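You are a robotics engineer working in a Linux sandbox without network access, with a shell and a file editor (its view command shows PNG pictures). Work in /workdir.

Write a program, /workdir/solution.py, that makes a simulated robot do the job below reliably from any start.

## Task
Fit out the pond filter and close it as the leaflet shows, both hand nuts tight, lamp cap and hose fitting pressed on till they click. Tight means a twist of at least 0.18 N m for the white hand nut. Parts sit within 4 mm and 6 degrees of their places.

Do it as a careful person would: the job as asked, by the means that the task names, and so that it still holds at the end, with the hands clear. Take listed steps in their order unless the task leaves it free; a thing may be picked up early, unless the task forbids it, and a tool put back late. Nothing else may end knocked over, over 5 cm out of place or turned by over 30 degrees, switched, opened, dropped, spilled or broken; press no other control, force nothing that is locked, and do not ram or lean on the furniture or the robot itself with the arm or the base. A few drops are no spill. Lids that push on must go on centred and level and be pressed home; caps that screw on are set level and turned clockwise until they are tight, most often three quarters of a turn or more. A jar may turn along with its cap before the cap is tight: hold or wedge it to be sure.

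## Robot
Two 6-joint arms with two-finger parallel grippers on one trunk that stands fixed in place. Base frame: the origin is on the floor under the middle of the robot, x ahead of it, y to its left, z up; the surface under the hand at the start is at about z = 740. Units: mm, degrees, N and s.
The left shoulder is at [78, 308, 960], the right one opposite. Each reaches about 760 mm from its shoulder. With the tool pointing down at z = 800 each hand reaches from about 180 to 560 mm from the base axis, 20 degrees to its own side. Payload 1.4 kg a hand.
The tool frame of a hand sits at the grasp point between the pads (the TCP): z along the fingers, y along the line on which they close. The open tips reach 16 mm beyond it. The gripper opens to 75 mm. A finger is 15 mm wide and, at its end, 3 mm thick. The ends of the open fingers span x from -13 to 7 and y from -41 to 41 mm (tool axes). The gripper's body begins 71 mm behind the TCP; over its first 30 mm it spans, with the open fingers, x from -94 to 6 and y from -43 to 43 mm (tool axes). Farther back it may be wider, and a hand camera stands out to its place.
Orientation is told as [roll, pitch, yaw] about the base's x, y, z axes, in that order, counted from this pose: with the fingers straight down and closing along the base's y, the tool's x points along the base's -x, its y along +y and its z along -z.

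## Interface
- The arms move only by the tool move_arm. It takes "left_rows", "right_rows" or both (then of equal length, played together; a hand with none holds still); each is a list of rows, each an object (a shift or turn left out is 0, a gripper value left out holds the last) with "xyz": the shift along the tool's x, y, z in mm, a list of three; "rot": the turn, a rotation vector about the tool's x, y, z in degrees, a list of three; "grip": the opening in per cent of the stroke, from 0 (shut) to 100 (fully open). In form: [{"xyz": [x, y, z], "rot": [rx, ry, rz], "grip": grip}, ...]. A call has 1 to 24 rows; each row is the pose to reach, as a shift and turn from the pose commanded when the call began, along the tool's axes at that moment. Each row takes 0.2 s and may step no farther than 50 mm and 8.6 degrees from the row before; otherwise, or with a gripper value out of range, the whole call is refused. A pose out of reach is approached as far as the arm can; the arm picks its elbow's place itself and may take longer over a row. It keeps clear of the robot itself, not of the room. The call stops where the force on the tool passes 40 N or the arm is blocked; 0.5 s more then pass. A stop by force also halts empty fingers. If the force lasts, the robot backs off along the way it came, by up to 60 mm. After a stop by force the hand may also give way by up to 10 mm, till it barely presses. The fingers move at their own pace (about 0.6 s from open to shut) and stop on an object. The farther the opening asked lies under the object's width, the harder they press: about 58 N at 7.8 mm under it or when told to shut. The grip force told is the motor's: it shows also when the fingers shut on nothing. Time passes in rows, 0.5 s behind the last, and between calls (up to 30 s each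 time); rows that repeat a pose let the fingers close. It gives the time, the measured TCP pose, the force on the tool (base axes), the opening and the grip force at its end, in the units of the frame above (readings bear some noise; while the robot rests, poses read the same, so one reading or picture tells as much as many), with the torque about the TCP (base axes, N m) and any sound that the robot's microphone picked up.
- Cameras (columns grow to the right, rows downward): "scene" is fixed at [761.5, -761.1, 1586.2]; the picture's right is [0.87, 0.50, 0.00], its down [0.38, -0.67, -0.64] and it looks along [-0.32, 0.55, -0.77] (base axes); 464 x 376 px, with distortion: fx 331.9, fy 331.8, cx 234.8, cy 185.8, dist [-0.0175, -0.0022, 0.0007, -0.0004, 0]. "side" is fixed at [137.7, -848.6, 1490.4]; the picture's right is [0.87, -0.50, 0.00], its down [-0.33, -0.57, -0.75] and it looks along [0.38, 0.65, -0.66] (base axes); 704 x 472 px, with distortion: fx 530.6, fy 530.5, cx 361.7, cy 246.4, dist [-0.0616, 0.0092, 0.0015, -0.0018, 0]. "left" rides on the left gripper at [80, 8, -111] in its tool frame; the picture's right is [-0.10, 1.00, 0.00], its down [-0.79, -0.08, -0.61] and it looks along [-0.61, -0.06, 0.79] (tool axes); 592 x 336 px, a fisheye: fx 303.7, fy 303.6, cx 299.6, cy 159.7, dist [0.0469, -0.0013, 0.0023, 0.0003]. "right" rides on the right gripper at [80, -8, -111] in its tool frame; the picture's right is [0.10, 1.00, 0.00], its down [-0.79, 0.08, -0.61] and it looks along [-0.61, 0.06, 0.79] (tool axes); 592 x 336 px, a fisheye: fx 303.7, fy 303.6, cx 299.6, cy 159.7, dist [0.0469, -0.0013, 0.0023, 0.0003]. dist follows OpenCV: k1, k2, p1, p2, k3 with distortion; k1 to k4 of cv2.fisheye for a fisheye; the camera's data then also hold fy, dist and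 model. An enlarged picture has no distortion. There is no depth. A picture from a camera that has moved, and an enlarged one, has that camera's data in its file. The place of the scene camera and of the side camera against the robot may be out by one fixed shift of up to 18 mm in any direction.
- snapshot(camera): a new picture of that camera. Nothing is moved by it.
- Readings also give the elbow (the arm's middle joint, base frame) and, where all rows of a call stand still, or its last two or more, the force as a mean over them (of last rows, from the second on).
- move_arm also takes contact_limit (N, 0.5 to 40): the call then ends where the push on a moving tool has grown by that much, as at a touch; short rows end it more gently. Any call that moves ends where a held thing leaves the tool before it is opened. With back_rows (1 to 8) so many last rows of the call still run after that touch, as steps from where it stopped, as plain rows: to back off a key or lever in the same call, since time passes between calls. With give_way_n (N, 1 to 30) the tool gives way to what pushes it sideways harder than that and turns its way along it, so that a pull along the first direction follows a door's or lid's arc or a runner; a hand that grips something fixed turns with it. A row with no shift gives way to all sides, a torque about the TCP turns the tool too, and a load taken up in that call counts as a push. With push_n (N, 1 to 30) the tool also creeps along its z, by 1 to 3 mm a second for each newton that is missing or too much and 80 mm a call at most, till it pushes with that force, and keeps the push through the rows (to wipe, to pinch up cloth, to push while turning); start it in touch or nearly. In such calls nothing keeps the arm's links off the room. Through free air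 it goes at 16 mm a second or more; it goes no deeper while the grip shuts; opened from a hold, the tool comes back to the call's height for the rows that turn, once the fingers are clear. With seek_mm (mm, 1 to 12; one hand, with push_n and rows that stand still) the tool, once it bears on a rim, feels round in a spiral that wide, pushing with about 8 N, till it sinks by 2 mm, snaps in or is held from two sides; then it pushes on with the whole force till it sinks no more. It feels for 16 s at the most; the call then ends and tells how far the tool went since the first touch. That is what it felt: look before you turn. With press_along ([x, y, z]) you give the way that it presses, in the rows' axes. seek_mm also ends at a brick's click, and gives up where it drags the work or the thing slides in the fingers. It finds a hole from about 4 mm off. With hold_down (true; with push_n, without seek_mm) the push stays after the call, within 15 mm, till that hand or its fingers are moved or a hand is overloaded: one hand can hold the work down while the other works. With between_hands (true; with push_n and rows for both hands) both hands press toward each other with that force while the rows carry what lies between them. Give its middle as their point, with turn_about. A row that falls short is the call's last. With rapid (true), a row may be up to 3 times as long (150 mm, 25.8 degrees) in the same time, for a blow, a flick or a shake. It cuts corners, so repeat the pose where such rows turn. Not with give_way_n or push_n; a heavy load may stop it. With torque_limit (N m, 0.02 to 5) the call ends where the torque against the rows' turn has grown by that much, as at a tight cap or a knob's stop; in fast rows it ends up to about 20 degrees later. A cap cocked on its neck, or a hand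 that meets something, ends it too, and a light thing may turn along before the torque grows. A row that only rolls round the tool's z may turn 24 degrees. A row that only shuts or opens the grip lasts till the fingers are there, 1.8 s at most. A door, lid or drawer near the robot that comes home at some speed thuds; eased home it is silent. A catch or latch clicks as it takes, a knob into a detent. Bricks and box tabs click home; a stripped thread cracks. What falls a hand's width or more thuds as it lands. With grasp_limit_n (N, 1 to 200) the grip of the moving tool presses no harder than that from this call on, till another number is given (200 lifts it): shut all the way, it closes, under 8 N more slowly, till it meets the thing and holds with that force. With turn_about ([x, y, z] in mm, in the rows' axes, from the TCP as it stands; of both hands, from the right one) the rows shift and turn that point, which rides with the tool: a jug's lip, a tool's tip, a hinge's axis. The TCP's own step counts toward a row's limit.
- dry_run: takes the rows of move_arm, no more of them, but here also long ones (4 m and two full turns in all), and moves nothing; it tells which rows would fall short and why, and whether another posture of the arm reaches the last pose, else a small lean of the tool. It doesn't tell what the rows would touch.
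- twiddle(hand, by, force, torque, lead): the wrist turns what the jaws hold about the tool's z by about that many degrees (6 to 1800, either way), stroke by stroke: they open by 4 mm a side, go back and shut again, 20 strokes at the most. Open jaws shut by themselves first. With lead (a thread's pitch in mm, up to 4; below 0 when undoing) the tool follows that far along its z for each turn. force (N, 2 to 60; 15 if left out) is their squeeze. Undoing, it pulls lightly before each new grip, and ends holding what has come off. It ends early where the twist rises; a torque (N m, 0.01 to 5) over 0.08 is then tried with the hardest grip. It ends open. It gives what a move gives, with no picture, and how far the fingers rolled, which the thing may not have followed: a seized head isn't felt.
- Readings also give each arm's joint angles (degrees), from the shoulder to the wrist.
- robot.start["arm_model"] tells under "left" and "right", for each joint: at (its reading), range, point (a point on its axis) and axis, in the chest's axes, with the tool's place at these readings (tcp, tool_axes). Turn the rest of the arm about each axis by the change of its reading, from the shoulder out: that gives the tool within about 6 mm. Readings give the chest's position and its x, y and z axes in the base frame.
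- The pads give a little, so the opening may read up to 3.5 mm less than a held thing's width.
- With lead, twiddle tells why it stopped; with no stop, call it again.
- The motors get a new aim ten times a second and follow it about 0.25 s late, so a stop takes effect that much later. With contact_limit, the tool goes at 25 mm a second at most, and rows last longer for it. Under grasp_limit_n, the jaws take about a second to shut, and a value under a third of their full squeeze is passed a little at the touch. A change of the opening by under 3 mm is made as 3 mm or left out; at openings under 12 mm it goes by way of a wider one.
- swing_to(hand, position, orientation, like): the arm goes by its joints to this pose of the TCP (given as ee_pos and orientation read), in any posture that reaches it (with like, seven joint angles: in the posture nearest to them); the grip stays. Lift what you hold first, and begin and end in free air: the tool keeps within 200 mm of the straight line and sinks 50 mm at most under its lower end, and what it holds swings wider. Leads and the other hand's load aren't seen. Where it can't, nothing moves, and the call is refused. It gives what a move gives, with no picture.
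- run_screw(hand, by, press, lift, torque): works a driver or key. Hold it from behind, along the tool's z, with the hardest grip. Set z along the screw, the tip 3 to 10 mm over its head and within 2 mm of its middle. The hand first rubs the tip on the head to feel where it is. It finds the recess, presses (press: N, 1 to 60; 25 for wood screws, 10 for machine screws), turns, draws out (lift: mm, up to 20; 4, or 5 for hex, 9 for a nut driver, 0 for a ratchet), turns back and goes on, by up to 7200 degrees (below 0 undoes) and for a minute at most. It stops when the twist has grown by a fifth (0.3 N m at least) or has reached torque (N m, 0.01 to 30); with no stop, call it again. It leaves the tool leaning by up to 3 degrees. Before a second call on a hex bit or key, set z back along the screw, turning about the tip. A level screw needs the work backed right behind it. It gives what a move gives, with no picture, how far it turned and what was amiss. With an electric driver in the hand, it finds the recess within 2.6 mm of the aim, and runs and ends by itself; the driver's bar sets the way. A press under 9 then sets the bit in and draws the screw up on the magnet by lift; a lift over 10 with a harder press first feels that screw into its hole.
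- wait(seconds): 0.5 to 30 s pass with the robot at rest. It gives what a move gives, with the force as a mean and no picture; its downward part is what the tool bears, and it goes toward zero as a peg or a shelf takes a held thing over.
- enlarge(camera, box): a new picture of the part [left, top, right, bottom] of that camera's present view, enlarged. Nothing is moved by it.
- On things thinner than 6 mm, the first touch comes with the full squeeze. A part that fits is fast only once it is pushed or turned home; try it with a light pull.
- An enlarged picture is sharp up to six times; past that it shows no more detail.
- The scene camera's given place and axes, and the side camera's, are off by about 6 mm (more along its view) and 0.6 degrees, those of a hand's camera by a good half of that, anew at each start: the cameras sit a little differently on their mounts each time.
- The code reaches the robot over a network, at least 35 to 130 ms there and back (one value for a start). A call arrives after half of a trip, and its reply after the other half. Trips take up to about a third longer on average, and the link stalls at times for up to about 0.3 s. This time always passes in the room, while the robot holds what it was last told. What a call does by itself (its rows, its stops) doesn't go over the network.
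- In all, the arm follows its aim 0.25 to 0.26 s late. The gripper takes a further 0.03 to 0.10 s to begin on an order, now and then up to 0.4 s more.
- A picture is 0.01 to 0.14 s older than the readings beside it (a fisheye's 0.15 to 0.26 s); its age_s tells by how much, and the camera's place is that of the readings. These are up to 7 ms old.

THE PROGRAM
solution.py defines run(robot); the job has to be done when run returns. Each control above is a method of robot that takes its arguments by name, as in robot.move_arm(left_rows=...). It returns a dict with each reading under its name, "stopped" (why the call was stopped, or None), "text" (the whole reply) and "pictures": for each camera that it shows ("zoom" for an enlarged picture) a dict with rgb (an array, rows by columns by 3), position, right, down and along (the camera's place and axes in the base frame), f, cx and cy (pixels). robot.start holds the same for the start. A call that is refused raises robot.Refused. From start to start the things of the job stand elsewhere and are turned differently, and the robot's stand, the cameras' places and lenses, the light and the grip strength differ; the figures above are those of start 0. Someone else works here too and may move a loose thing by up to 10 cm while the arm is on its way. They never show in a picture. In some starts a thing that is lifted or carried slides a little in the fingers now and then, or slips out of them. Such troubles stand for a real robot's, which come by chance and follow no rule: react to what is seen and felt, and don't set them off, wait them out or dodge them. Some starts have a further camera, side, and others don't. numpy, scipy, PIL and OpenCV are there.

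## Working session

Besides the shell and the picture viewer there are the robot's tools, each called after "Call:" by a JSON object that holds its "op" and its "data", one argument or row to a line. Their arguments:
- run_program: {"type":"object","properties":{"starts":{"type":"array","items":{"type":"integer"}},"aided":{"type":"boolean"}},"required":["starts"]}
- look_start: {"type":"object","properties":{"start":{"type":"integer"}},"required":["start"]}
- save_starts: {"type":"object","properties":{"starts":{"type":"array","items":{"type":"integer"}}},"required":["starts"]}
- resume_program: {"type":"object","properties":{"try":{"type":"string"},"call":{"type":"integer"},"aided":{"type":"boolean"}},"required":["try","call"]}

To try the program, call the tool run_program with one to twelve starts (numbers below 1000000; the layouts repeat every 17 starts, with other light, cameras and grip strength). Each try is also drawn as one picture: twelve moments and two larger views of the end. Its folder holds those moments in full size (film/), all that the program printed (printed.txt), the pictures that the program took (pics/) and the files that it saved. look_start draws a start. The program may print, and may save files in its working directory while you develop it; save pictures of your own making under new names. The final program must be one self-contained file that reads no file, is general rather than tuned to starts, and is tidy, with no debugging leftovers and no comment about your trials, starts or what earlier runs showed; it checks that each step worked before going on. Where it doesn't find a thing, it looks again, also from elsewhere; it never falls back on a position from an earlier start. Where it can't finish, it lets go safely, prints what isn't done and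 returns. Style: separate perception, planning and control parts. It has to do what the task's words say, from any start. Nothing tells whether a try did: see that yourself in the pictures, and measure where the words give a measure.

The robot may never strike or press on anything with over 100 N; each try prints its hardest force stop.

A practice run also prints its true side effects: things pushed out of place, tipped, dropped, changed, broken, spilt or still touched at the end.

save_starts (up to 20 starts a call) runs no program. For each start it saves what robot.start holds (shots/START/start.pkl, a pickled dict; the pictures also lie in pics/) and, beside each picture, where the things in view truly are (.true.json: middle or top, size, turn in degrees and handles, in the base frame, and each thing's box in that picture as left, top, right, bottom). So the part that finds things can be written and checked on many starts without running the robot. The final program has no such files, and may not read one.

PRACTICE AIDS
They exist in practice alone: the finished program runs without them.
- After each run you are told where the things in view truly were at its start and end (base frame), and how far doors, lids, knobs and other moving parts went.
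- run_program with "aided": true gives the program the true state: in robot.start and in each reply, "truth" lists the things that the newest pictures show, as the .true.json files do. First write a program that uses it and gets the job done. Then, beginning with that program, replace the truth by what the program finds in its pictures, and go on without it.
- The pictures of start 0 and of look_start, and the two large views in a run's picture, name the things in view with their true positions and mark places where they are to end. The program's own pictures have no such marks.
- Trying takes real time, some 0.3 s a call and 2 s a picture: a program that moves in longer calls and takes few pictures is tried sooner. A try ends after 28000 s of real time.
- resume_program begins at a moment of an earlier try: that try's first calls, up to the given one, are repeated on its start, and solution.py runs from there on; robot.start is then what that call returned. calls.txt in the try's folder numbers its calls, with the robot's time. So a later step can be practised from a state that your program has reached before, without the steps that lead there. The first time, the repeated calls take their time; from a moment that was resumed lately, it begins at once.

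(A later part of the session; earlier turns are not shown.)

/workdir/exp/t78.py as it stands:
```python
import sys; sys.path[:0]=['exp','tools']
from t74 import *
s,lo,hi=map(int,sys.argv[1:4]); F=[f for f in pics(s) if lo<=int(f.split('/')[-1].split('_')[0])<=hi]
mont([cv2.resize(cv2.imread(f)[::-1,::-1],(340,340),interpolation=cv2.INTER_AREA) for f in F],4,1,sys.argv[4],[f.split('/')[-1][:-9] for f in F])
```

```bash
cd /workdir; cat src/j_rig.py src/k_handling.py
```

```text
# ======================================================================================
# Control: both arms and their cameras
# ======================================================================================

# Place, heading and tilt of the left hand; the right hand takes their mirror images.
PARK = (270, 380, 1050, -10, 15)
SURVEY = (PARK, (300, 150, 1030, -70, 5), (430, 80, 1030, -45, 20), (420, 210, 1050, -15, 20), (490, 340, 1040, 0, 28))
SECOND_SURVEY = ((250, 460, 1020, 25, 5), (250, 250, 990, -40, 0), (380, 30, 1015, -65, 22), (520, 160, 1040, -20, 33),
                 (440, 420, 1040, 25, 20))
WIDE_BOX = [80, 0, 520, 190]


class Rig:
    """Moves the arms through free air and takes the pictures."""

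    def __init__(self, robot, world):
        self.robot, self.world = robot, world
        self.arms = {limb: Arm(robot, world, limb) for limb in world.limbs.values()}
        self.lenses = {limb: robot.start["pictures"][name] for name, limb in world.limbs.items()}

    @staticmethod
    def posture(limb, x, y, z, yaw, tilt):
        side = np.sign(limb.chain.base[1])
        return limb.chain.solve(tool_pose((x, side * y, z), side * yaw * DEG, tilt * DEG))

    def shoot(self, limb, points=None):
        box = WIDE_BOX if points is None else fisheye_box(self.lenses[limb], limb.frame @ limb.mount.value, points)
        return self.world.picture(limb, self.robot.enlarge(camera=limb.name, box=box)["pictures"]["zoom"])

    def move(self, limb, posture, opening=None):
        """Takes an arm to a posture. False if there is no free way."""
        space, arm = Space(self.world, limb, opening), self.arms[limb]
        for clearance, speed in ((26, 1.0), (15, 0.6), (7, 0.35)):
            path = space.path(posture, clearance)
            if path is not None:
                arm.wake()
                arm.follow(path, speed, opening)
                return True
        return False

    def park(self, limb):
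        posture = self.posture(limb, *PARK)
        return abs(limb.true_angles() - posture).max() < 5 * DEG or self.move(limb, posture)

    def go(self, limb, postures, opening=None):
        """Takes an arm to the first of the postures. The other arm makes way for all of them."""
        space = Space(self.world, limb, opening)
        space.bodies = []
        if space.clearance(np.array(postures)).min() < 28 or not self.move(limb, postures[0], opening):
            if not (self.park(self.world.other(limb)) and self.move(limb, postures[0], opening)):
                raise Trouble("there is no free way")

    def view(self, limb, points, **wishes):
        """Brings a hand's camera to where it sees the points."""
        postures = viewpoint(self.world, limb, points, **wishes)
        return any(abs(posture - limb.true_angles()).max() < 1e-6 or self.move(limb, posture) for posture in postures)

    def look_round(self, middle, count):
        """Pictures of the surroundings of a place, from several sides."""
        points = middle + np.array([(x, y, z) for x in both(110) for y in both(110) for z in (0, 70)])
        pictures, sights = [], []
        limbs = sorted(self.arms, key=lambda limb: np.linalg.norm(limb.chain.base - middle))
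        for limb in (limbs[0], limbs[0], limbs[1], limbs[0], limbs[1])[:count]:
            if self.view(limb, points, unlike=sights, distance=320):
                pictures.append(self.shoot(limb, points))
                sights.append(middle - pictures[-1].frame[:3, 3])
        return pictures

    def survey(self, stations=SURVEY):
        pictures = []
        for limb in self.arms:
            for station in stations:
                if self.move(limb, self.posture(limb, *station)):
                    pictures.append(self.shoot(limb))
                    self.world.observe_fingers(pictures[-1])
            self.park(limb)
        return pictures


# ======================================================================================
# Control: taking and placing
# ======================================================================================


class Transfer:
    """One hand takes one thing and leaves it at a station."""

    def __init__(self, rig, thing, leg):
        self.rig, self.world, self.thing, self.limb = rig, rig.world, thing, leg.limb
        self.arm, self.width, self.station = rig.arms[leg.limb], leg.grasp.width, leg.destination
        self.style, self.opening = leg.style, opening_for(self.width, leg.style) + 1
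        self.grip = inverse(thing.frame) @ swivelled(leg.tool, -leg.style.swivel)
        self.base = self.world.things["rack" if self.station.holder is self.world.things["rack"] else "tank"]
        self.twin, self.watcher = None, None

    def posture(self, tool):
        return self.limb.chain.solve(tool)

    def approach(self, lift, later=()):
        """Brings the open fingers round the thing. The other arm makes way for that and for the later postures."""
        thing, limb, arm = self.thing, self.limb, self.arm

        def tool(height):
            return shifted(swivelled(thing.frame @ self.grip, self.style.swivel), height * Z)

        self.rig.go(limb, [self.posture(tool(lift)), self.posture(tool(0)), *later], self.opening)
        self.find_again(wide=True)
        top = apply(thing.frame, thing.shape.corners)[:, 2].max() - apply(tool(0), FINGERTIP)[2]
        arm.slide(tool(min(lift, top + 9)))
        self.find_again()
        arm.settle(tool(min(lift, top + 9)), PAD_MIDDLE, np.r_[2, 2, 4, [2 * DEG] * 3])
        arm.slide(tool(1), 0.3)
        self.find_again()
        self.centre_on(tool(0))

    def centre_on(self, tool, yaw_play=2 * DEG):
        if self.arm.settle(tool, PAD_MIDDLE, np.r_[1.3, 1.3, 1.5, 2 * DEG, 2 * DEG, yaw_play]) > 2.5:
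            raise Trouble(f"the fingers don't get to the {self.thing.name}")

    def close(self, squeeze):
        self.arm.shut(squeeze)
        note("shut", self.limb.opening, self.width)
        under, over = (16, 3 + 30 * abs(self.style.swivel)) if self.style.cramped else (5.5, 3)
        if not -min(under, self.width / 2) < self.limb.opening - self.width < over:
            raise Trouble(f"the fingers missed the {self.thing.name}")

    def take(self, lift):
        self.approach(lift)
        self.close(self.thing.part.squeeze)
        self.world.clamp(self.thing, self.limb, self.grip)
        self.thing.width = np.clip(self.width, round(self.limb.opening), round(self.limb.opening) + 6)
        self.arm.drag.bear(self.thing.part.weight)
        self.arm.rise(lift)
        if self.style.cramped and not self.find_in_hand():
            raise Unseen(self.thing)

    def find_in_hand(self):
        """Looks for a held thing that may have turned or slid far in the fingers."""
        thing, pads = self.thing, self.limb.frame @ pose(PAD_MIDDLE)
        steps = [np.r_[0, 0, 0, axis * size * DEG]
                 for axis in (X, Y, Z, pads[2, :3]) for size in (-42, -28, -14, 14, 28, 42)]
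        steps += [np.r_[axis * size, 0, 0, 0] for axis in (X, Z) for size in (-14, -7, 7, 14)]
        guesses = [thing.frame] + [nudged(pads, step) @ inverse(pads) @ thing.frame for step in steps]
        picture = self.rig.shoot(self.limb, around(thing, 15))
        return self.world.relocate(picture, thing, guesses, in_fingers(thing, (3, 1, 3), 6))

    def back_out(self, source):
        """Takes the hand up into free air after a setback, with the thing if it still has it."""
        thing, limb = self.thing, self.limb
        if thing.holder is limb:
            self.arm.shut(thing.part.squeeze)
            if limb.opening < 0.42 * thing.width:
                nearest = min((source, self.station), key=lambda s: np.linalg.norm((s.frame - thing.frame)[:2, 3]))
                frame = pose(np.r_[thing.frame[:2, 3], nearest.frame[2, 3]], thing.frame[:3, :3])
                self.world.put(thing, frame, spread(10, 10))
        if thing.holder is not limb and limb.opening < self.opening - 3:
            self.arm.open(self.opening)
        heights = np.arange(0, 131, 10.0)
        postures = self.posture(np.array([shifted(limb.frame, height * Z) for height in heights]))
        gaps = Space(self.world, limb, alone=True).clearance(limb.within_limits(postures))
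        if gaps[0] < 12:
            self.arm.rise(heights[np.minimum(gaps, 16).argmax()])

    def find_again(self, wide=False):
        thing, tank = self.thing, self.world.things["tank"]
        if wide:
            picture = self.rig.shoot(self.limb)
            self.world.observe_fingers(picture)
            if not thing.rides_on(tank):
                self.world.observe(picture, tank)
            elif self.measure_holder(picture, True) is False:
                raise Moved(tank)
        heading, fresh = thing.part.has_heading(thing.frame), self.world.picture_count - thing.seen_at < 6
        picture = self.rig.shoot(self.limb, around(thing, 8))
        usual, unusual = resting(thing.frame, 0.5, 0.3 * heading), resting(thing.frame, 6, 6 * heading)
        found = self.world.track(picture, thing, usual, unusual, least=0.42 if fresh else 0.48)
        if found is False or not (found or fresh):
            raise Moved(thing)

    def goal(self, height):
        """The tool's pose that has the thing so high over the station."""
        return shifted(self.station.frame @ self.twin, height * Z) @ inverse(self.thing.unknown.value)

    @property
    def height(self):
        return self.thing.frame[2, 3] - self.station.frame[2, 3]

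    @property
    def foot(self):
        return self.thing.unknown.value[:3, 3]

    def bring(self):
        thing, limb, station = self.thing, self.limb, self.station
        for style in (Style(0.2, min(self.style.gap, GAP)), Style(0.2, LEAST_GAP)):
            access = Access(self.world, limb, thing, station, [grasp_on(thing)], style)
            access.check()
            if np.isfinite(access.costs[0]):
                break
        else:
            raise Trouble(f"the {thing.name} can't be put down as it is held")
        self.twin, self.opening = thing.part.twins[access.all_costs[0].argmin()], opening_for(thing.width, style) + 1
        postures = [self.posture(self.goal(height)) for height in (station.lift, station.lift / 2, 0)]
        self.rig.go(limb, postures)
        if station.holder:
            other = self.world.other(limb)
            points = np.vstack([apply(thing.frame, thing.shape.corners[::7]), self.rim_points()])
            keep_off = [body for posture in postures for body in limb.bodies(posture)]
            sight = thing.frame[:3, 3] - (limb.frame @ limb.mount.value)[:3, 3]
            if self.rig.view(other, points, hidden=[thing, station.holder], keep_off=keep_off, unlike=[sight]):
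                self.watcher = other

    def rim_points(self):
        """Points round the station, on top of the tank or the rack, that the pictures are to show."""
        middle = np.clip(apply(inverse(self.base.frame), self.station.frame[:3, 3])[0], -85, 85)
        level = min(LID_TOP, self.base.shape.high[2])
        return apply(self.base.frame, [(middle + x, y, level) for x in both(75) for y in both(75)])

    def shoot(self, limb):
        points = around(self.thing, 8)
        return self.rig.shoot(limb, np.vstack([points, self.rim_points()]) if self.station.holder else points)

    def measure_holder(self, picture, stirred):
        """Tells whether the base, or the lid on it, is where the map has it. None if too little shows."""
        base, lid = self.base, self.world.things["lid"]
        return verdict([self.world.track(picture, thing, resting(thing.frame, 0.25, 0.08, 0) * stirred,
                                         resting(thing.frame, 5, 3), 0.55)
                        for thing in ((base, lid) if lid.holder is base else (base,))])

    def inspect(self, slipped=False):
        """Measures the held thing against what it goes into, with both cameras. Tells whether it was seen."""
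        thing, pictures, seen, holder_seen = self.thing, [], [], []
        for limb in filter(None, (self.limb, self.watcher)):
            pictures.append(self.shoot(limb))
            if self.station.holder:
                holder_seen.append(self.measure_holder(pictures[-1], not seen))
            usual = in_fingers(thing, (0.3, 0.1, 0.3), (0.1, 0.4, 0.1)) * (not seen)
            unusual = in_fingers(thing, (4, 0.3, 4), (1, 7, 1)) if slipped else None
            seen.append(self.world.track(pictures[-1], thing, usual, unusual))
        if slipped and self.watcher and seen[-1]:
            self.world.track(pictures[0], thing, np.zeros((6, 6)), None)
        note("inspect", self)
        if verdict(holder_seen) is False:
            raise Moved(self.base)
        return any(seen)

    def lower_to(self, height):
        """Goes straight up or down, in steps so short that what blocks the thing is not pressed hard."""
        for level in np.linspace(self.height, height, int(abs(height - self.height) / 26) + 2)[1:]:
            self.arm.slide(self.goal(level), 0.35, free=False)
            if self.height > level + 9:
                return False
        return True

    def enter(self, attempt, height, *play):
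        """Tries to get the thing through a gate. It may land on the edge."""
        turn = min(play) / self.thing.shape.high[:2].max() if self.thing.part.symmetry in (1, 2) else 1.0
        tolerances = np.r_[play, 3, 1.5 * DEG, 1.5 * DEG, turn]
        if attempt:
            self.arm.drop(self.height - height - HOVER, self.foot)
        if abs(self.height - height - HOVER) > 4 and not self.lower_to(height + HOVER + 1):
            raise Trouble(f"the {self.thing.name} is caught on the way down")
        if min(play) < 1.4 or attempt:
            self.aim(height, tolerances * (3, 3, 1, 1, 1, 3))
            self.inspect(slipped=attempt > 1)
        self.aim(height, tolerances, self.station.stray * max(0, attempt - 1) * rotation(Z * 2.4 * attempt)[0])
        self.arm.drop(self.height - height + 7, self.foot)
        note("dropped", height, self.height)
        if self.height > height - 3 and height < 30 and self.station.push > 8:
            self.arm.press(min(0.6 * self.station.push, 12), self.foot)
            note("pushed", height, self.height)

    def pass_gates(self):
        """Works the thing down, always at the highest gate that it is not through."""
        gates, attempts = self.station.gates, collections.Counter()
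        if self.height < gates[0][0]:
            self.arm.rise(self.station.lift - self.height)
        while self.height > gates[-1][0] - 3:
            gate = next(gate for gate in gates if self.height > gate[0] - 3)
            if attempts[gate] == 8:
                raise Trouble(f"the {self.thing.name} does not go in")
            self.enter(attempts[gate], *gate)
            attempts[gate] += 1

    def aim(self, height, tolerances, aside=0.0):
        self.arm.settle(shifted(self.goal(height), aside), self.foot, tolerances, self.station.frame[:3, :3], HOVER)

    def put_down(self):
        station = self.station
        if not self.inspect(slipped=True):
            raise Unseen(self.thing)
        self.arm.clicked = False
        if station.gates:
            self.pass_gates()
        else:
            self.lower_to(HOVER + 1)
            self.aim(0, np.r_[3, 3, 3, [1.5 * DEG] * 2, 4 * DEG])
        self.lower_to(-2 if station.holder else -3.5)
        for force in (max(station.push, 2), 22):
            self.arm.press(force, self.foot, station.clicks)
            note("seated", self.height)
            if station.clicks or not station.gates:
                return
            self.inspect()
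            if self.height < 3.2:
                return
        if self.height > 4.5:
            raise Trouble(f"the {self.thing.name} does not go home")

    def let_go(self):
        thing, world, station = self.thing, self.world, self.station
        self.arm.relax()
        world.hand_over(thing, station.holder, spread(0.5, 0.5) if station.gates else spread(1.5, 2))
        if station.clicks:
            world.put(thing, shifted(station.local, 2.5 * Z * (not self.arm.clicked)), spread(0.7, 0.5), station.holder)
        elif not station.gates:
            world.pin(thing.estimate(), station.frame @ self.twin, resting(thing.frame, 50, 50))
        self.arm.open(self.opening)
        self.arm.rise(station.lift)

    def press_home(self):
        """Presses with the fingertips on a thing that sits in its place, until it clicks."""
        arm, thing = self.arm, self.thing
        top = apply(thing.frame, Z * thing.shape.high[2])
        above = shifted(self.limb.frame, top + 9 * Z - apply(self.limb.frame, FINGERTIP))
        arm.rise(max(0, above[2, 3] - self.limb.frame[2, 3]))
        arm.open(15)
        arm.slide(above, 0.3)
        arm.settle(above, FINGERTIP, np.r_[1.5, 1.5, 3, [3 * DEG] * 3])
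        arm.drop(11, FINGERTIP)
        arm.press(42, FINGERTIP, for_click=True)
        arm.rise(30)
        arm.open(self.opening)
        if not arm.clicked:
            raise Trouble(f"the {thing.name} does not click")
        self.world.put(thing, self.station.local, spread(0.7, 0.5), self.station.holder)

    def check(self):
        """Makes sure that the thing has stayed where it was left."""
        thing, station, seen = self.thing, self.station, []
        if station.clicks and not self.arm.clicked:
            self.press_home()
        for viewer in filter(None, (self.limb, self.watcher)):
            picture = self.shoot(viewer)
            if station.holder:
                self.measure_holder(picture, viewer is self.limb)
            seen.append(self.world.track(picture, thing, spread(0.7, 0.7), spread(3, 4), 0.6))
        note("left", self)
        miss = apply(thing.frame, thing.shape.centre) - apply(station.frame @ self.twin, thing.shape.centre)
        amiss = np.linalg.norm(miss) > 5.5 or angle_between(thing.frame[:3, 2], station.frame[:3, 2]) > 7 * DEG
        if not station.clicks and (verdict(seen) is False or (station.gates and amiss)):
            raise Trouble(f"the {thing.name} has not stayed in its place")


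def verdict(findings):
    """True if any picture showed a thing where it should be, None if none could tell."""
    return max((finding for finding in findings if finding is not None), default=None)


def around(thing, margin):
    """The corners of a box round a thing."""
    low, high = thing.shape.low - margin, thing.shape.high + margin
    return apply(thing.frame, list(itertools.product(*zip(low, high))))
```

```bash
cd /workdir; cat src/f_map.py src/l_job.py
```

```text
# ======================================================================================
# Perception: the map
# ======================================================================================

MODEL_NOISE = spread(0.15, 0.05)


class Thing:
    """One thing of the job. Its pose is kept relative to its holder: a limb, a thing or none."""

    def __init__(self, name, part, kalman):
        self.name, self.part, self.shape = name, part, part.shape
        self.unknown = kalman.add(np.eye(4), np.zeros((6, 6)))
        self.holder, self.placed, self.width, self.seen_at = None, False, 0.0, -np.inf

    @property
    def known(self):
        return self.placed and (self.holder.known if isinstance(self.holder, Thing) else True)

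    def rides_on(self, other):
        return self.holder is other or (isinstance(self.holder, Thing) and self.holder.rides_on(other))

    def estimate(self):
        return self.holder.estimate() @ self.unknown.estimate() if self.holder else self.unknown.estimate()

    @property
    def frame(self):
        return self.holder.frame @ self.unknown.value if self.holder else self.unknown.value


def in_fingers(thing, lengths, angles):
    """Covariance of a held thing, from standard deviations at the pads, along the tool's axes."""
    to_thing = adjoint(inverse(thing.unknown.value) @ pose(PAD_MIDDLE))
    return to_thing @ spread(lengths, angles) @ to_thing.T


def merit_of(picture, shape, fit, others):
    """The support of a fit's edges, less if the colours between them are wrong."""
    return fit.support * min(1, agreement(picture, shape, fit.frame, others)[0] / 0.6)


class Map:
    """All that is known about the things, the arms and the latest pictures."""

    def __init__(self, start, parts):
        self.filter = Filter()
        self.limbs = {name: Limb(name, start, self.filter) for name in ("left", "right")}
        self.things = {name: Thing(name, part, self.filter) for name, part in parts.items()}
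        self.cameras = collections.deque(self.filter.add(np.eye(4), np.zeros((6, 6))) for _ in range(14))
        self.picture_count = 0

    def other(self, limb):
        return next(other for other in self.limbs.values() if other is not limb)

    def picture(self, limb, data):
        """Takes in a picture that the limb has just taken. It can be used until fourteen more have come."""
        picture = Picture(data)
        self.cameras.rotate()
        self.picture_count += 1
        picture.camera, picture.limb = self.cameras[0], limb
        self.filter.assign(picture.camera, limb.estimate() @ limb.mount.estimate())
        picture.hand = limb.bodies()[0][0]
        picture.robot = [(TRUNK_IN_VIEW, np.eye(4))] + self.other(limb).bodies()
        picture.balance(self.bodies(picture))
        return picture

    def bodies(self, picture, without=None, riders=True):
        result = [(thing.shape, thing.frame) for thing in self.things.values()
                  if thing.known and thing is not without and (riders or not thing.rides_on(without))]
        if not self.things["table"].known:
            result.append((BARE_TABLE, np.eye(4)))
        result.append((picture.hand, picture.frame @ inverse(picture.limb.mount.value)))
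        return result + picture.robot

    def whole(self, thing):
        """The shape of a thing together with all that rides on it."""
        shape = thing.shape
        for rider in self.things.values():
            if rider.placed and rider.rides_on(thing):
                shape = shape.joined(rider.shape, inverse(thing.frame) @ rider.frame)
        return shape

    def put(self, thing, frame, covariance, holder=None):
        self.filter.assign(thing.unknown, Estimate(frame))
        self.filter.loosen(thing.unknown.span, covariance)
        thing.holder, thing.placed = holder, True

    def hand_over(self, thing, holder, covariance):
        estimate = holder.estimate().inverse() @ thing.estimate() if holder else thing.estimate()
        self.filter.assign(thing.unknown, estimate)
        self.filter.loosen(thing.unknown.span, covariance)
        thing.holder = holder

    def clamp(self, thing, limb, tool):
        """Gives a thing to a hand whose fingers have shut on it: they centre it and square it up."""
        free = np.array([1, 0, 1, 0, 1, 0])
        held = limb.estimate().inverse() @ thing.estimate() @ Estimate(tool)
        held = Estimate(nudged(np.eye(4), step_between(np.eye(4), held.frame) * free), held.slopes * free[:, None])
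        self.filter.assign(thing.unknown, held @ Estimate(inverse(tool)))
        thing.holder = limb
        self.filter.loosen(thing.unknown.span, in_fingers(thing, (0.8, 0.4, 0.8), (0.7, 1.0, 0.7)))

    def take_in(self, thing, estimate, fit):
        thing.seen_at = self.picture_count
        self.filter.update(estimate, fit.information, fit.gradient, MODEL_NOISE)

    def pin(self, estimate, frame, covariance):
        """Takes in that an estimate lies near a frame, as a touch tells."""
        gradient = np.linalg.solve(self.filter.doubt(estimate) + covariance, step_between(estimate.frame, frame))
        self.filter.update(estimate, np.linalg.inv(covariance), gradient, np.zeros((6, 6)))

    def observe(self, picture, thing, shape=None, least=0.55):
        """Fits a thing in a picture and, if the edges bear the fit out, corrects the map by it."""
        estimate = picture.camera.estimate().inverse() @ thing.estimate()
        others = self.bodies(picture, thing, riders=shape is None or shape is thing.shape)
        fit = Fit(picture, shape or thing.shape, thing.frame, self.filter.doubt(estimate) + MODEL_NOISE, others)
        if fit.support > least:
            self.take_in(thing, estimate, fit)
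        return fit

    def track(self, picture, thing, usual, unusual, alert=0.85, least=0.55):
        """Observes a thing that has moved by the usual covariance or, if that fits badly, by the unusual one.

        Tells whether it was found; None if too little of it shows.
        """
        estimate = picture.camera.estimate().inverse() @ thing.estimate()
        others, prior = self.bodies(picture, thing), self.filter.doubt(estimate) + MODEL_NOISE
        if agreement(picture, thing.shape, thing.frame, others)[1] < 500:
            return None

        def attempt(moved):
            fit = Fit(picture, thing.shape, thing.frame, prior + moved, others)
            return merit_of(picture, thing.shape, fit, others), fit, moved

        best = attempt(usual)
        if best[1].count == 0:
            return None
        if best[0] < alert and unusual is not None:
            other = attempt(unusual)
            best = other if other[0] > max(best[0] + 0.06 + 12 / (other[1].count + 1), 0.65) else best
        merit, fit, moved = best
        note("track", picture, thing, fit, merit, moved is unusual)
        if merit > least:
            self.filter.loosen(thing.unknown.span, moved)
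            self.take_in(thing, estimate, fit)
        return bool(merit > least)

    def relocate(self, picture, thing, guesses, covariance):
        """Moves a thing on the map to the guess that a picture bears out best. Tells whether one is borne out."""
        others = self.bodies(picture, thing)
        fits = [Fit(picture, thing.shape, guess, covariance + MODEL_NOISE, others) for guess in guesses]
        merits = [merit_of(picture, thing.shape, fit, others) * min(1, fit.count / 60) for fit in fits]
        note("relocate", np.round(merits, 2), step_between(thing.frame, fits[np.argmax(merits)].frame))
        if max(merits) < 0.58:
            return False
        thing.unknown.value = thing.unknown.value @ inverse(thing.frame) @ fits[np.argmax(merits)].frame
        return bool(self.track(picture, thing, covariance, None))

    def areas(self, pictures, thing):
        """How many pixels of each picture should show the thing."""
        return [agreement(picture, thing.shape, thing.frame, self.bodies(picture, thing))[1] for picture in pictures]

    def observe_in(self, pictures, thing, shape=None):
        """Observes a thing in several pictures, beginning with the one that shows most of it."""
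        areas = self.areas(pictures, thing)
        return [self.observe(pictures[k], thing, shape) for k in np.argsort(areas)[::-1][:6] if areas[k] > 150]

    def observe_fingers(self, picture):
        """Finds out how the camera sits on its hand."""
        estimate = picture.limb.mount.estimate().inverse()
        fit = Fit(picture, picture.hand, picture.frame @ estimate.frame, self.filter.doubt(estimate) + MODEL_NOISE, [])
        if fit.support > 0.85:
            self.filter.update(estimate, fit.information / 4, fit.gradient, MODEL_NOISE)
        return fit.support > 0.85



# ======================================================================================
# Control: the job
# ======================================================================================


class Job:
    """Works through the leaflet's steps, and gets over setbacks."""

    def __init__(self, robot):
        self.world = Map(robot.start, job_parts())
        self.rig = Rig(robot, self.world)
        self.things = self.world.things
        self.seats = seats(self.things)
        self.to_do = list(self.seats)

    def get_bearings(self):
        for name, place in IN_RACK.items():
            thing = self.things[name]
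            leeway = spread(0.7, (0.3, 1.5, 0.3)) if thing.part.symmetry else spread((0.7, 0.7, 0.3), (0.7, 0.7, 0))
            self.world.put(thing, pose(place), leeway, self.things["rack"])
        chart(self.world, self.rig.survey())
        with contextlib.suppress(Trouble):
            self.search_for(self.things.values())
        self.search_for([self.things["tank"]])

    def search_for(self, things):
        """Looks over the table from other places for as long as one of the things is not on the map."""
        for look in [lambda: self.rig.survey(SECOND_SURVEY)] + [
                functools.partial(self.rig.look_round, np.array([470, y, TABLE_Z]), 5) for y in (0, 330, -330)]:
            if not all(thing.known for thing in things):
                note("missing", [thing.name for thing in things if not thing.known])
                chart(self.world, look(), thorough=True)
        for thing in things:
            if not thing.known:
                raise Trouble(f"the {thing.name} can't be found")

    def where(self, thing):
        """The station at which a thing is now."""
        seat = self.seats[thing.name]
        if thing.holder in self.rig.arms:
            return Station(None, thing.frame)
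        return Station(thing.holder, thing.unknown.value, seat.lift if thing.holder is seat.holder else 45.0)

    def find_again(self, thing, stations=()):
        middle = np.r_[thing.frame[:2, 3], TABLE_Z]
        for look in (lambda: self.rig.look_round(middle, 2), lambda: self.rig.look_round(middle, 5), self.rig.survey):
            thing.placed = True
            if review(self.world, look(), thing, middle, stations):
                return
        self.search_for([thing])

    def plan(self, thing, target, setbacks):
        """The next move of a thing toward a station. If there seems to be none, it is put down and looked at anew."""
        leg = next_leg(self.world, thing, self.where(thing), target, setbacks)
        if leg is None:
            if thing.holder in self.rig.arms:
                self.set_down(thing)
            self.find_again(thing, [self.where(thing)] if thing.holder else [])
            leg = next_leg(self.world, thing, self.where(thing), target, setbacks)
        if leg is None:
            raise Trouble(f"the {thing.name} is out of reach")
        note("leg", leg.limb.name, leg.style)
        return leg

    def recover(self, transfer, source, trouble):
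        """Gets the hand free after a setback, and finds out where things are now."""
        thing = transfer.thing
        transfer.back_out(source)
        if isinstance(trouble, Moved) and trouble.thing is not thing:
            self.find_again(trouble.thing)
        if isinstance(trouble, Unseen) and thing.holder is transfer.limb and not transfer.find_in_hand():
            self.set_down(thing)
        if thing.holder is transfer.limb:
            self.world.filter.loosen(thing.unknown.span, in_fingers(thing, (2, 0.5, 2), (1.5, 3, 1.5)))
        else:
            self.find_again(thing, [station for station in (source, transfer.station) if station.holder])

    def carry(self, thing, target, most=16, until_handy=False):
        """Gets a thing to a station in as many moves as that takes, or only as far as a place where it is handy."""
        self.search_for([thing])
        source, setbacks = self.where(thing), 0
        for _ in range(most):
            transfer = Transfer(self.rig, thing, persist(self.plan, thing, target, setbacks))
            try:
                if thing.holder is not transfer.limb:
                    source = self.where(thing)
                    transfer.take(source.lift)
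                transfer.bring()
                transfer.put_down()
                transfer.let_go()
                transfer.check()
                if transfer.station is target or (until_handy and is_handy(self.world, thing)):
                    return
            except Trouble as trouble:
                note("trouble", trouble)
                print(f"Setback with the {thing.name}: {trouble}.")
                setbacks += 1
                persist(self.recover, transfer, source, trouble)
        raise Trouble(f"the {thing.name} could not be put in its place")

    def fetch_early(self, thing):
        """Takes a lying thing to a free spot if rolling a little could take it out of reach. It may fail."""
        if thing.known and not is_handy(self.world, thing):
            with contextlib.suppress(Trouble):
                for station in free_spots(self.world, thing, [0])[:1]:
                    self.carry(thing, station, 6, until_handy=True)
            self.empty_hands()

    def tighten(self, nut):
        seat = self.seats[nut.name]
        station = Station(seat.holder, shifted(seat.local, (LID_TOP - THREAD_TOP) * Z), 24, seat.gates)
        for _ in range(5):
            leg, reach = screwing_leg(self.world, nut, station)
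            if leg is None:
                raise Trouble(f"the {nut.name} is out of reach")
            note("leg", leg.limb.name, reach / DEG, np.arccos(-leg.tool[2, 2]) / DEG)
            screwing = Screwing(self.rig, nut, leg, reach)
            try:
                return screwing.run()
            except Trouble as trouble:
                note("trouble", trouble)
                print(f"Setback in tightening the {nut.name}: {trouble}.")
                persist(screwing.back_out, seat)
                persist(self.find_again, seat.holder)
                on_stud = upright(np.r_[seat.local[:2, 3], nut.unknown.value[2, 3]], yaw_of(nut.unknown.value))
                self.world.put(nut, on_stud, spread((0.3, 0.3, 1.5), (0.3, 0.3, 10)), seat.holder)
                if isinstance(trouble, Moved) and trouble.thing is nut:
                    persist(self.find_again, nut, [self.where(nut)])
                if nut.holder is not seat.holder:
                    self.carry(nut, seat)
        raise Trouble(f"the {nut.name} could not be tightened")

    def set_down(self, thing):
        """Leaves a thing that is still in a hand on the table, turned about as it is now; a divider in the rack."""
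        limb, rests = thing.holder, thing.shape.rests
        for station in [] if thing.part.stands else spare_stations(self.things, thing.name):
            transfer = Transfer(self.rig, thing, Leg(limb, grasp_on(thing), limb.frame, station))
            with contextlib.suppress(Trouble):
                transfer.bring()
                transfer.put_down()
                return transfer.let_go()
        for number in sorted(thing.part.rest_numbers, key=lambda k: -rests[k][2, :3] @ thing.frame[2, :3]):
            for station in free_spots(self.world, thing, [number]):
                transfer = Transfer(self.rig, thing, Leg(limb, grasp_on(thing), limb.frame, station))
                with contextlib.suppress(Trouble):
                    transfer.bring()
                    transfer.lower_to(-3)
                    return transfer.let_go()
        self.world.hand_over(thing, None, spread(5, 5))
        self.rig.arms[limb].open(thing.width + 2 * GAP)

    def empty_hands(self):
        for thing in self.things.values():
            if thing.holder in self.rig.arms:
                with contextlib.suppress(Trouble):
                    self.set_down(thing)

    def withdraw(self):
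        """Takes the hands away from the work."""
        self.empty_hands()
        for limb in 2 * list(self.rig.arms):
            with contextlib.suppress(Trouble):
                self.rig.park(limb)

    def work(self):
        persist(self.get_bearings)
        for name in list(self.to_do):
            note("begin", self, name)
            if name == "lid":
                self.fetch_early(self.things["hose fitting"])
            self.carry(self.things[name], self.seats[name])
            if "nut" in name:
                self.tighten(self.things[name])
            self.to_do.remove(name)

    def run(self):
        try:
            self.work()
            print("The filter is fitted out and closed: both nuts are tight, and cap and fitting have clicked.")
        except Exception as trouble:
            print(f"Stopped: {trouble}. Not done: {', '.join(self.to_do)}.")
        finally:
            self.withdraw()


def run(robot):
    Job(robot).run()
```

```bash
cd /workdir; python3 exp/t78.py 116 1356 1380 view/m.png
```

```text
(no output)
```

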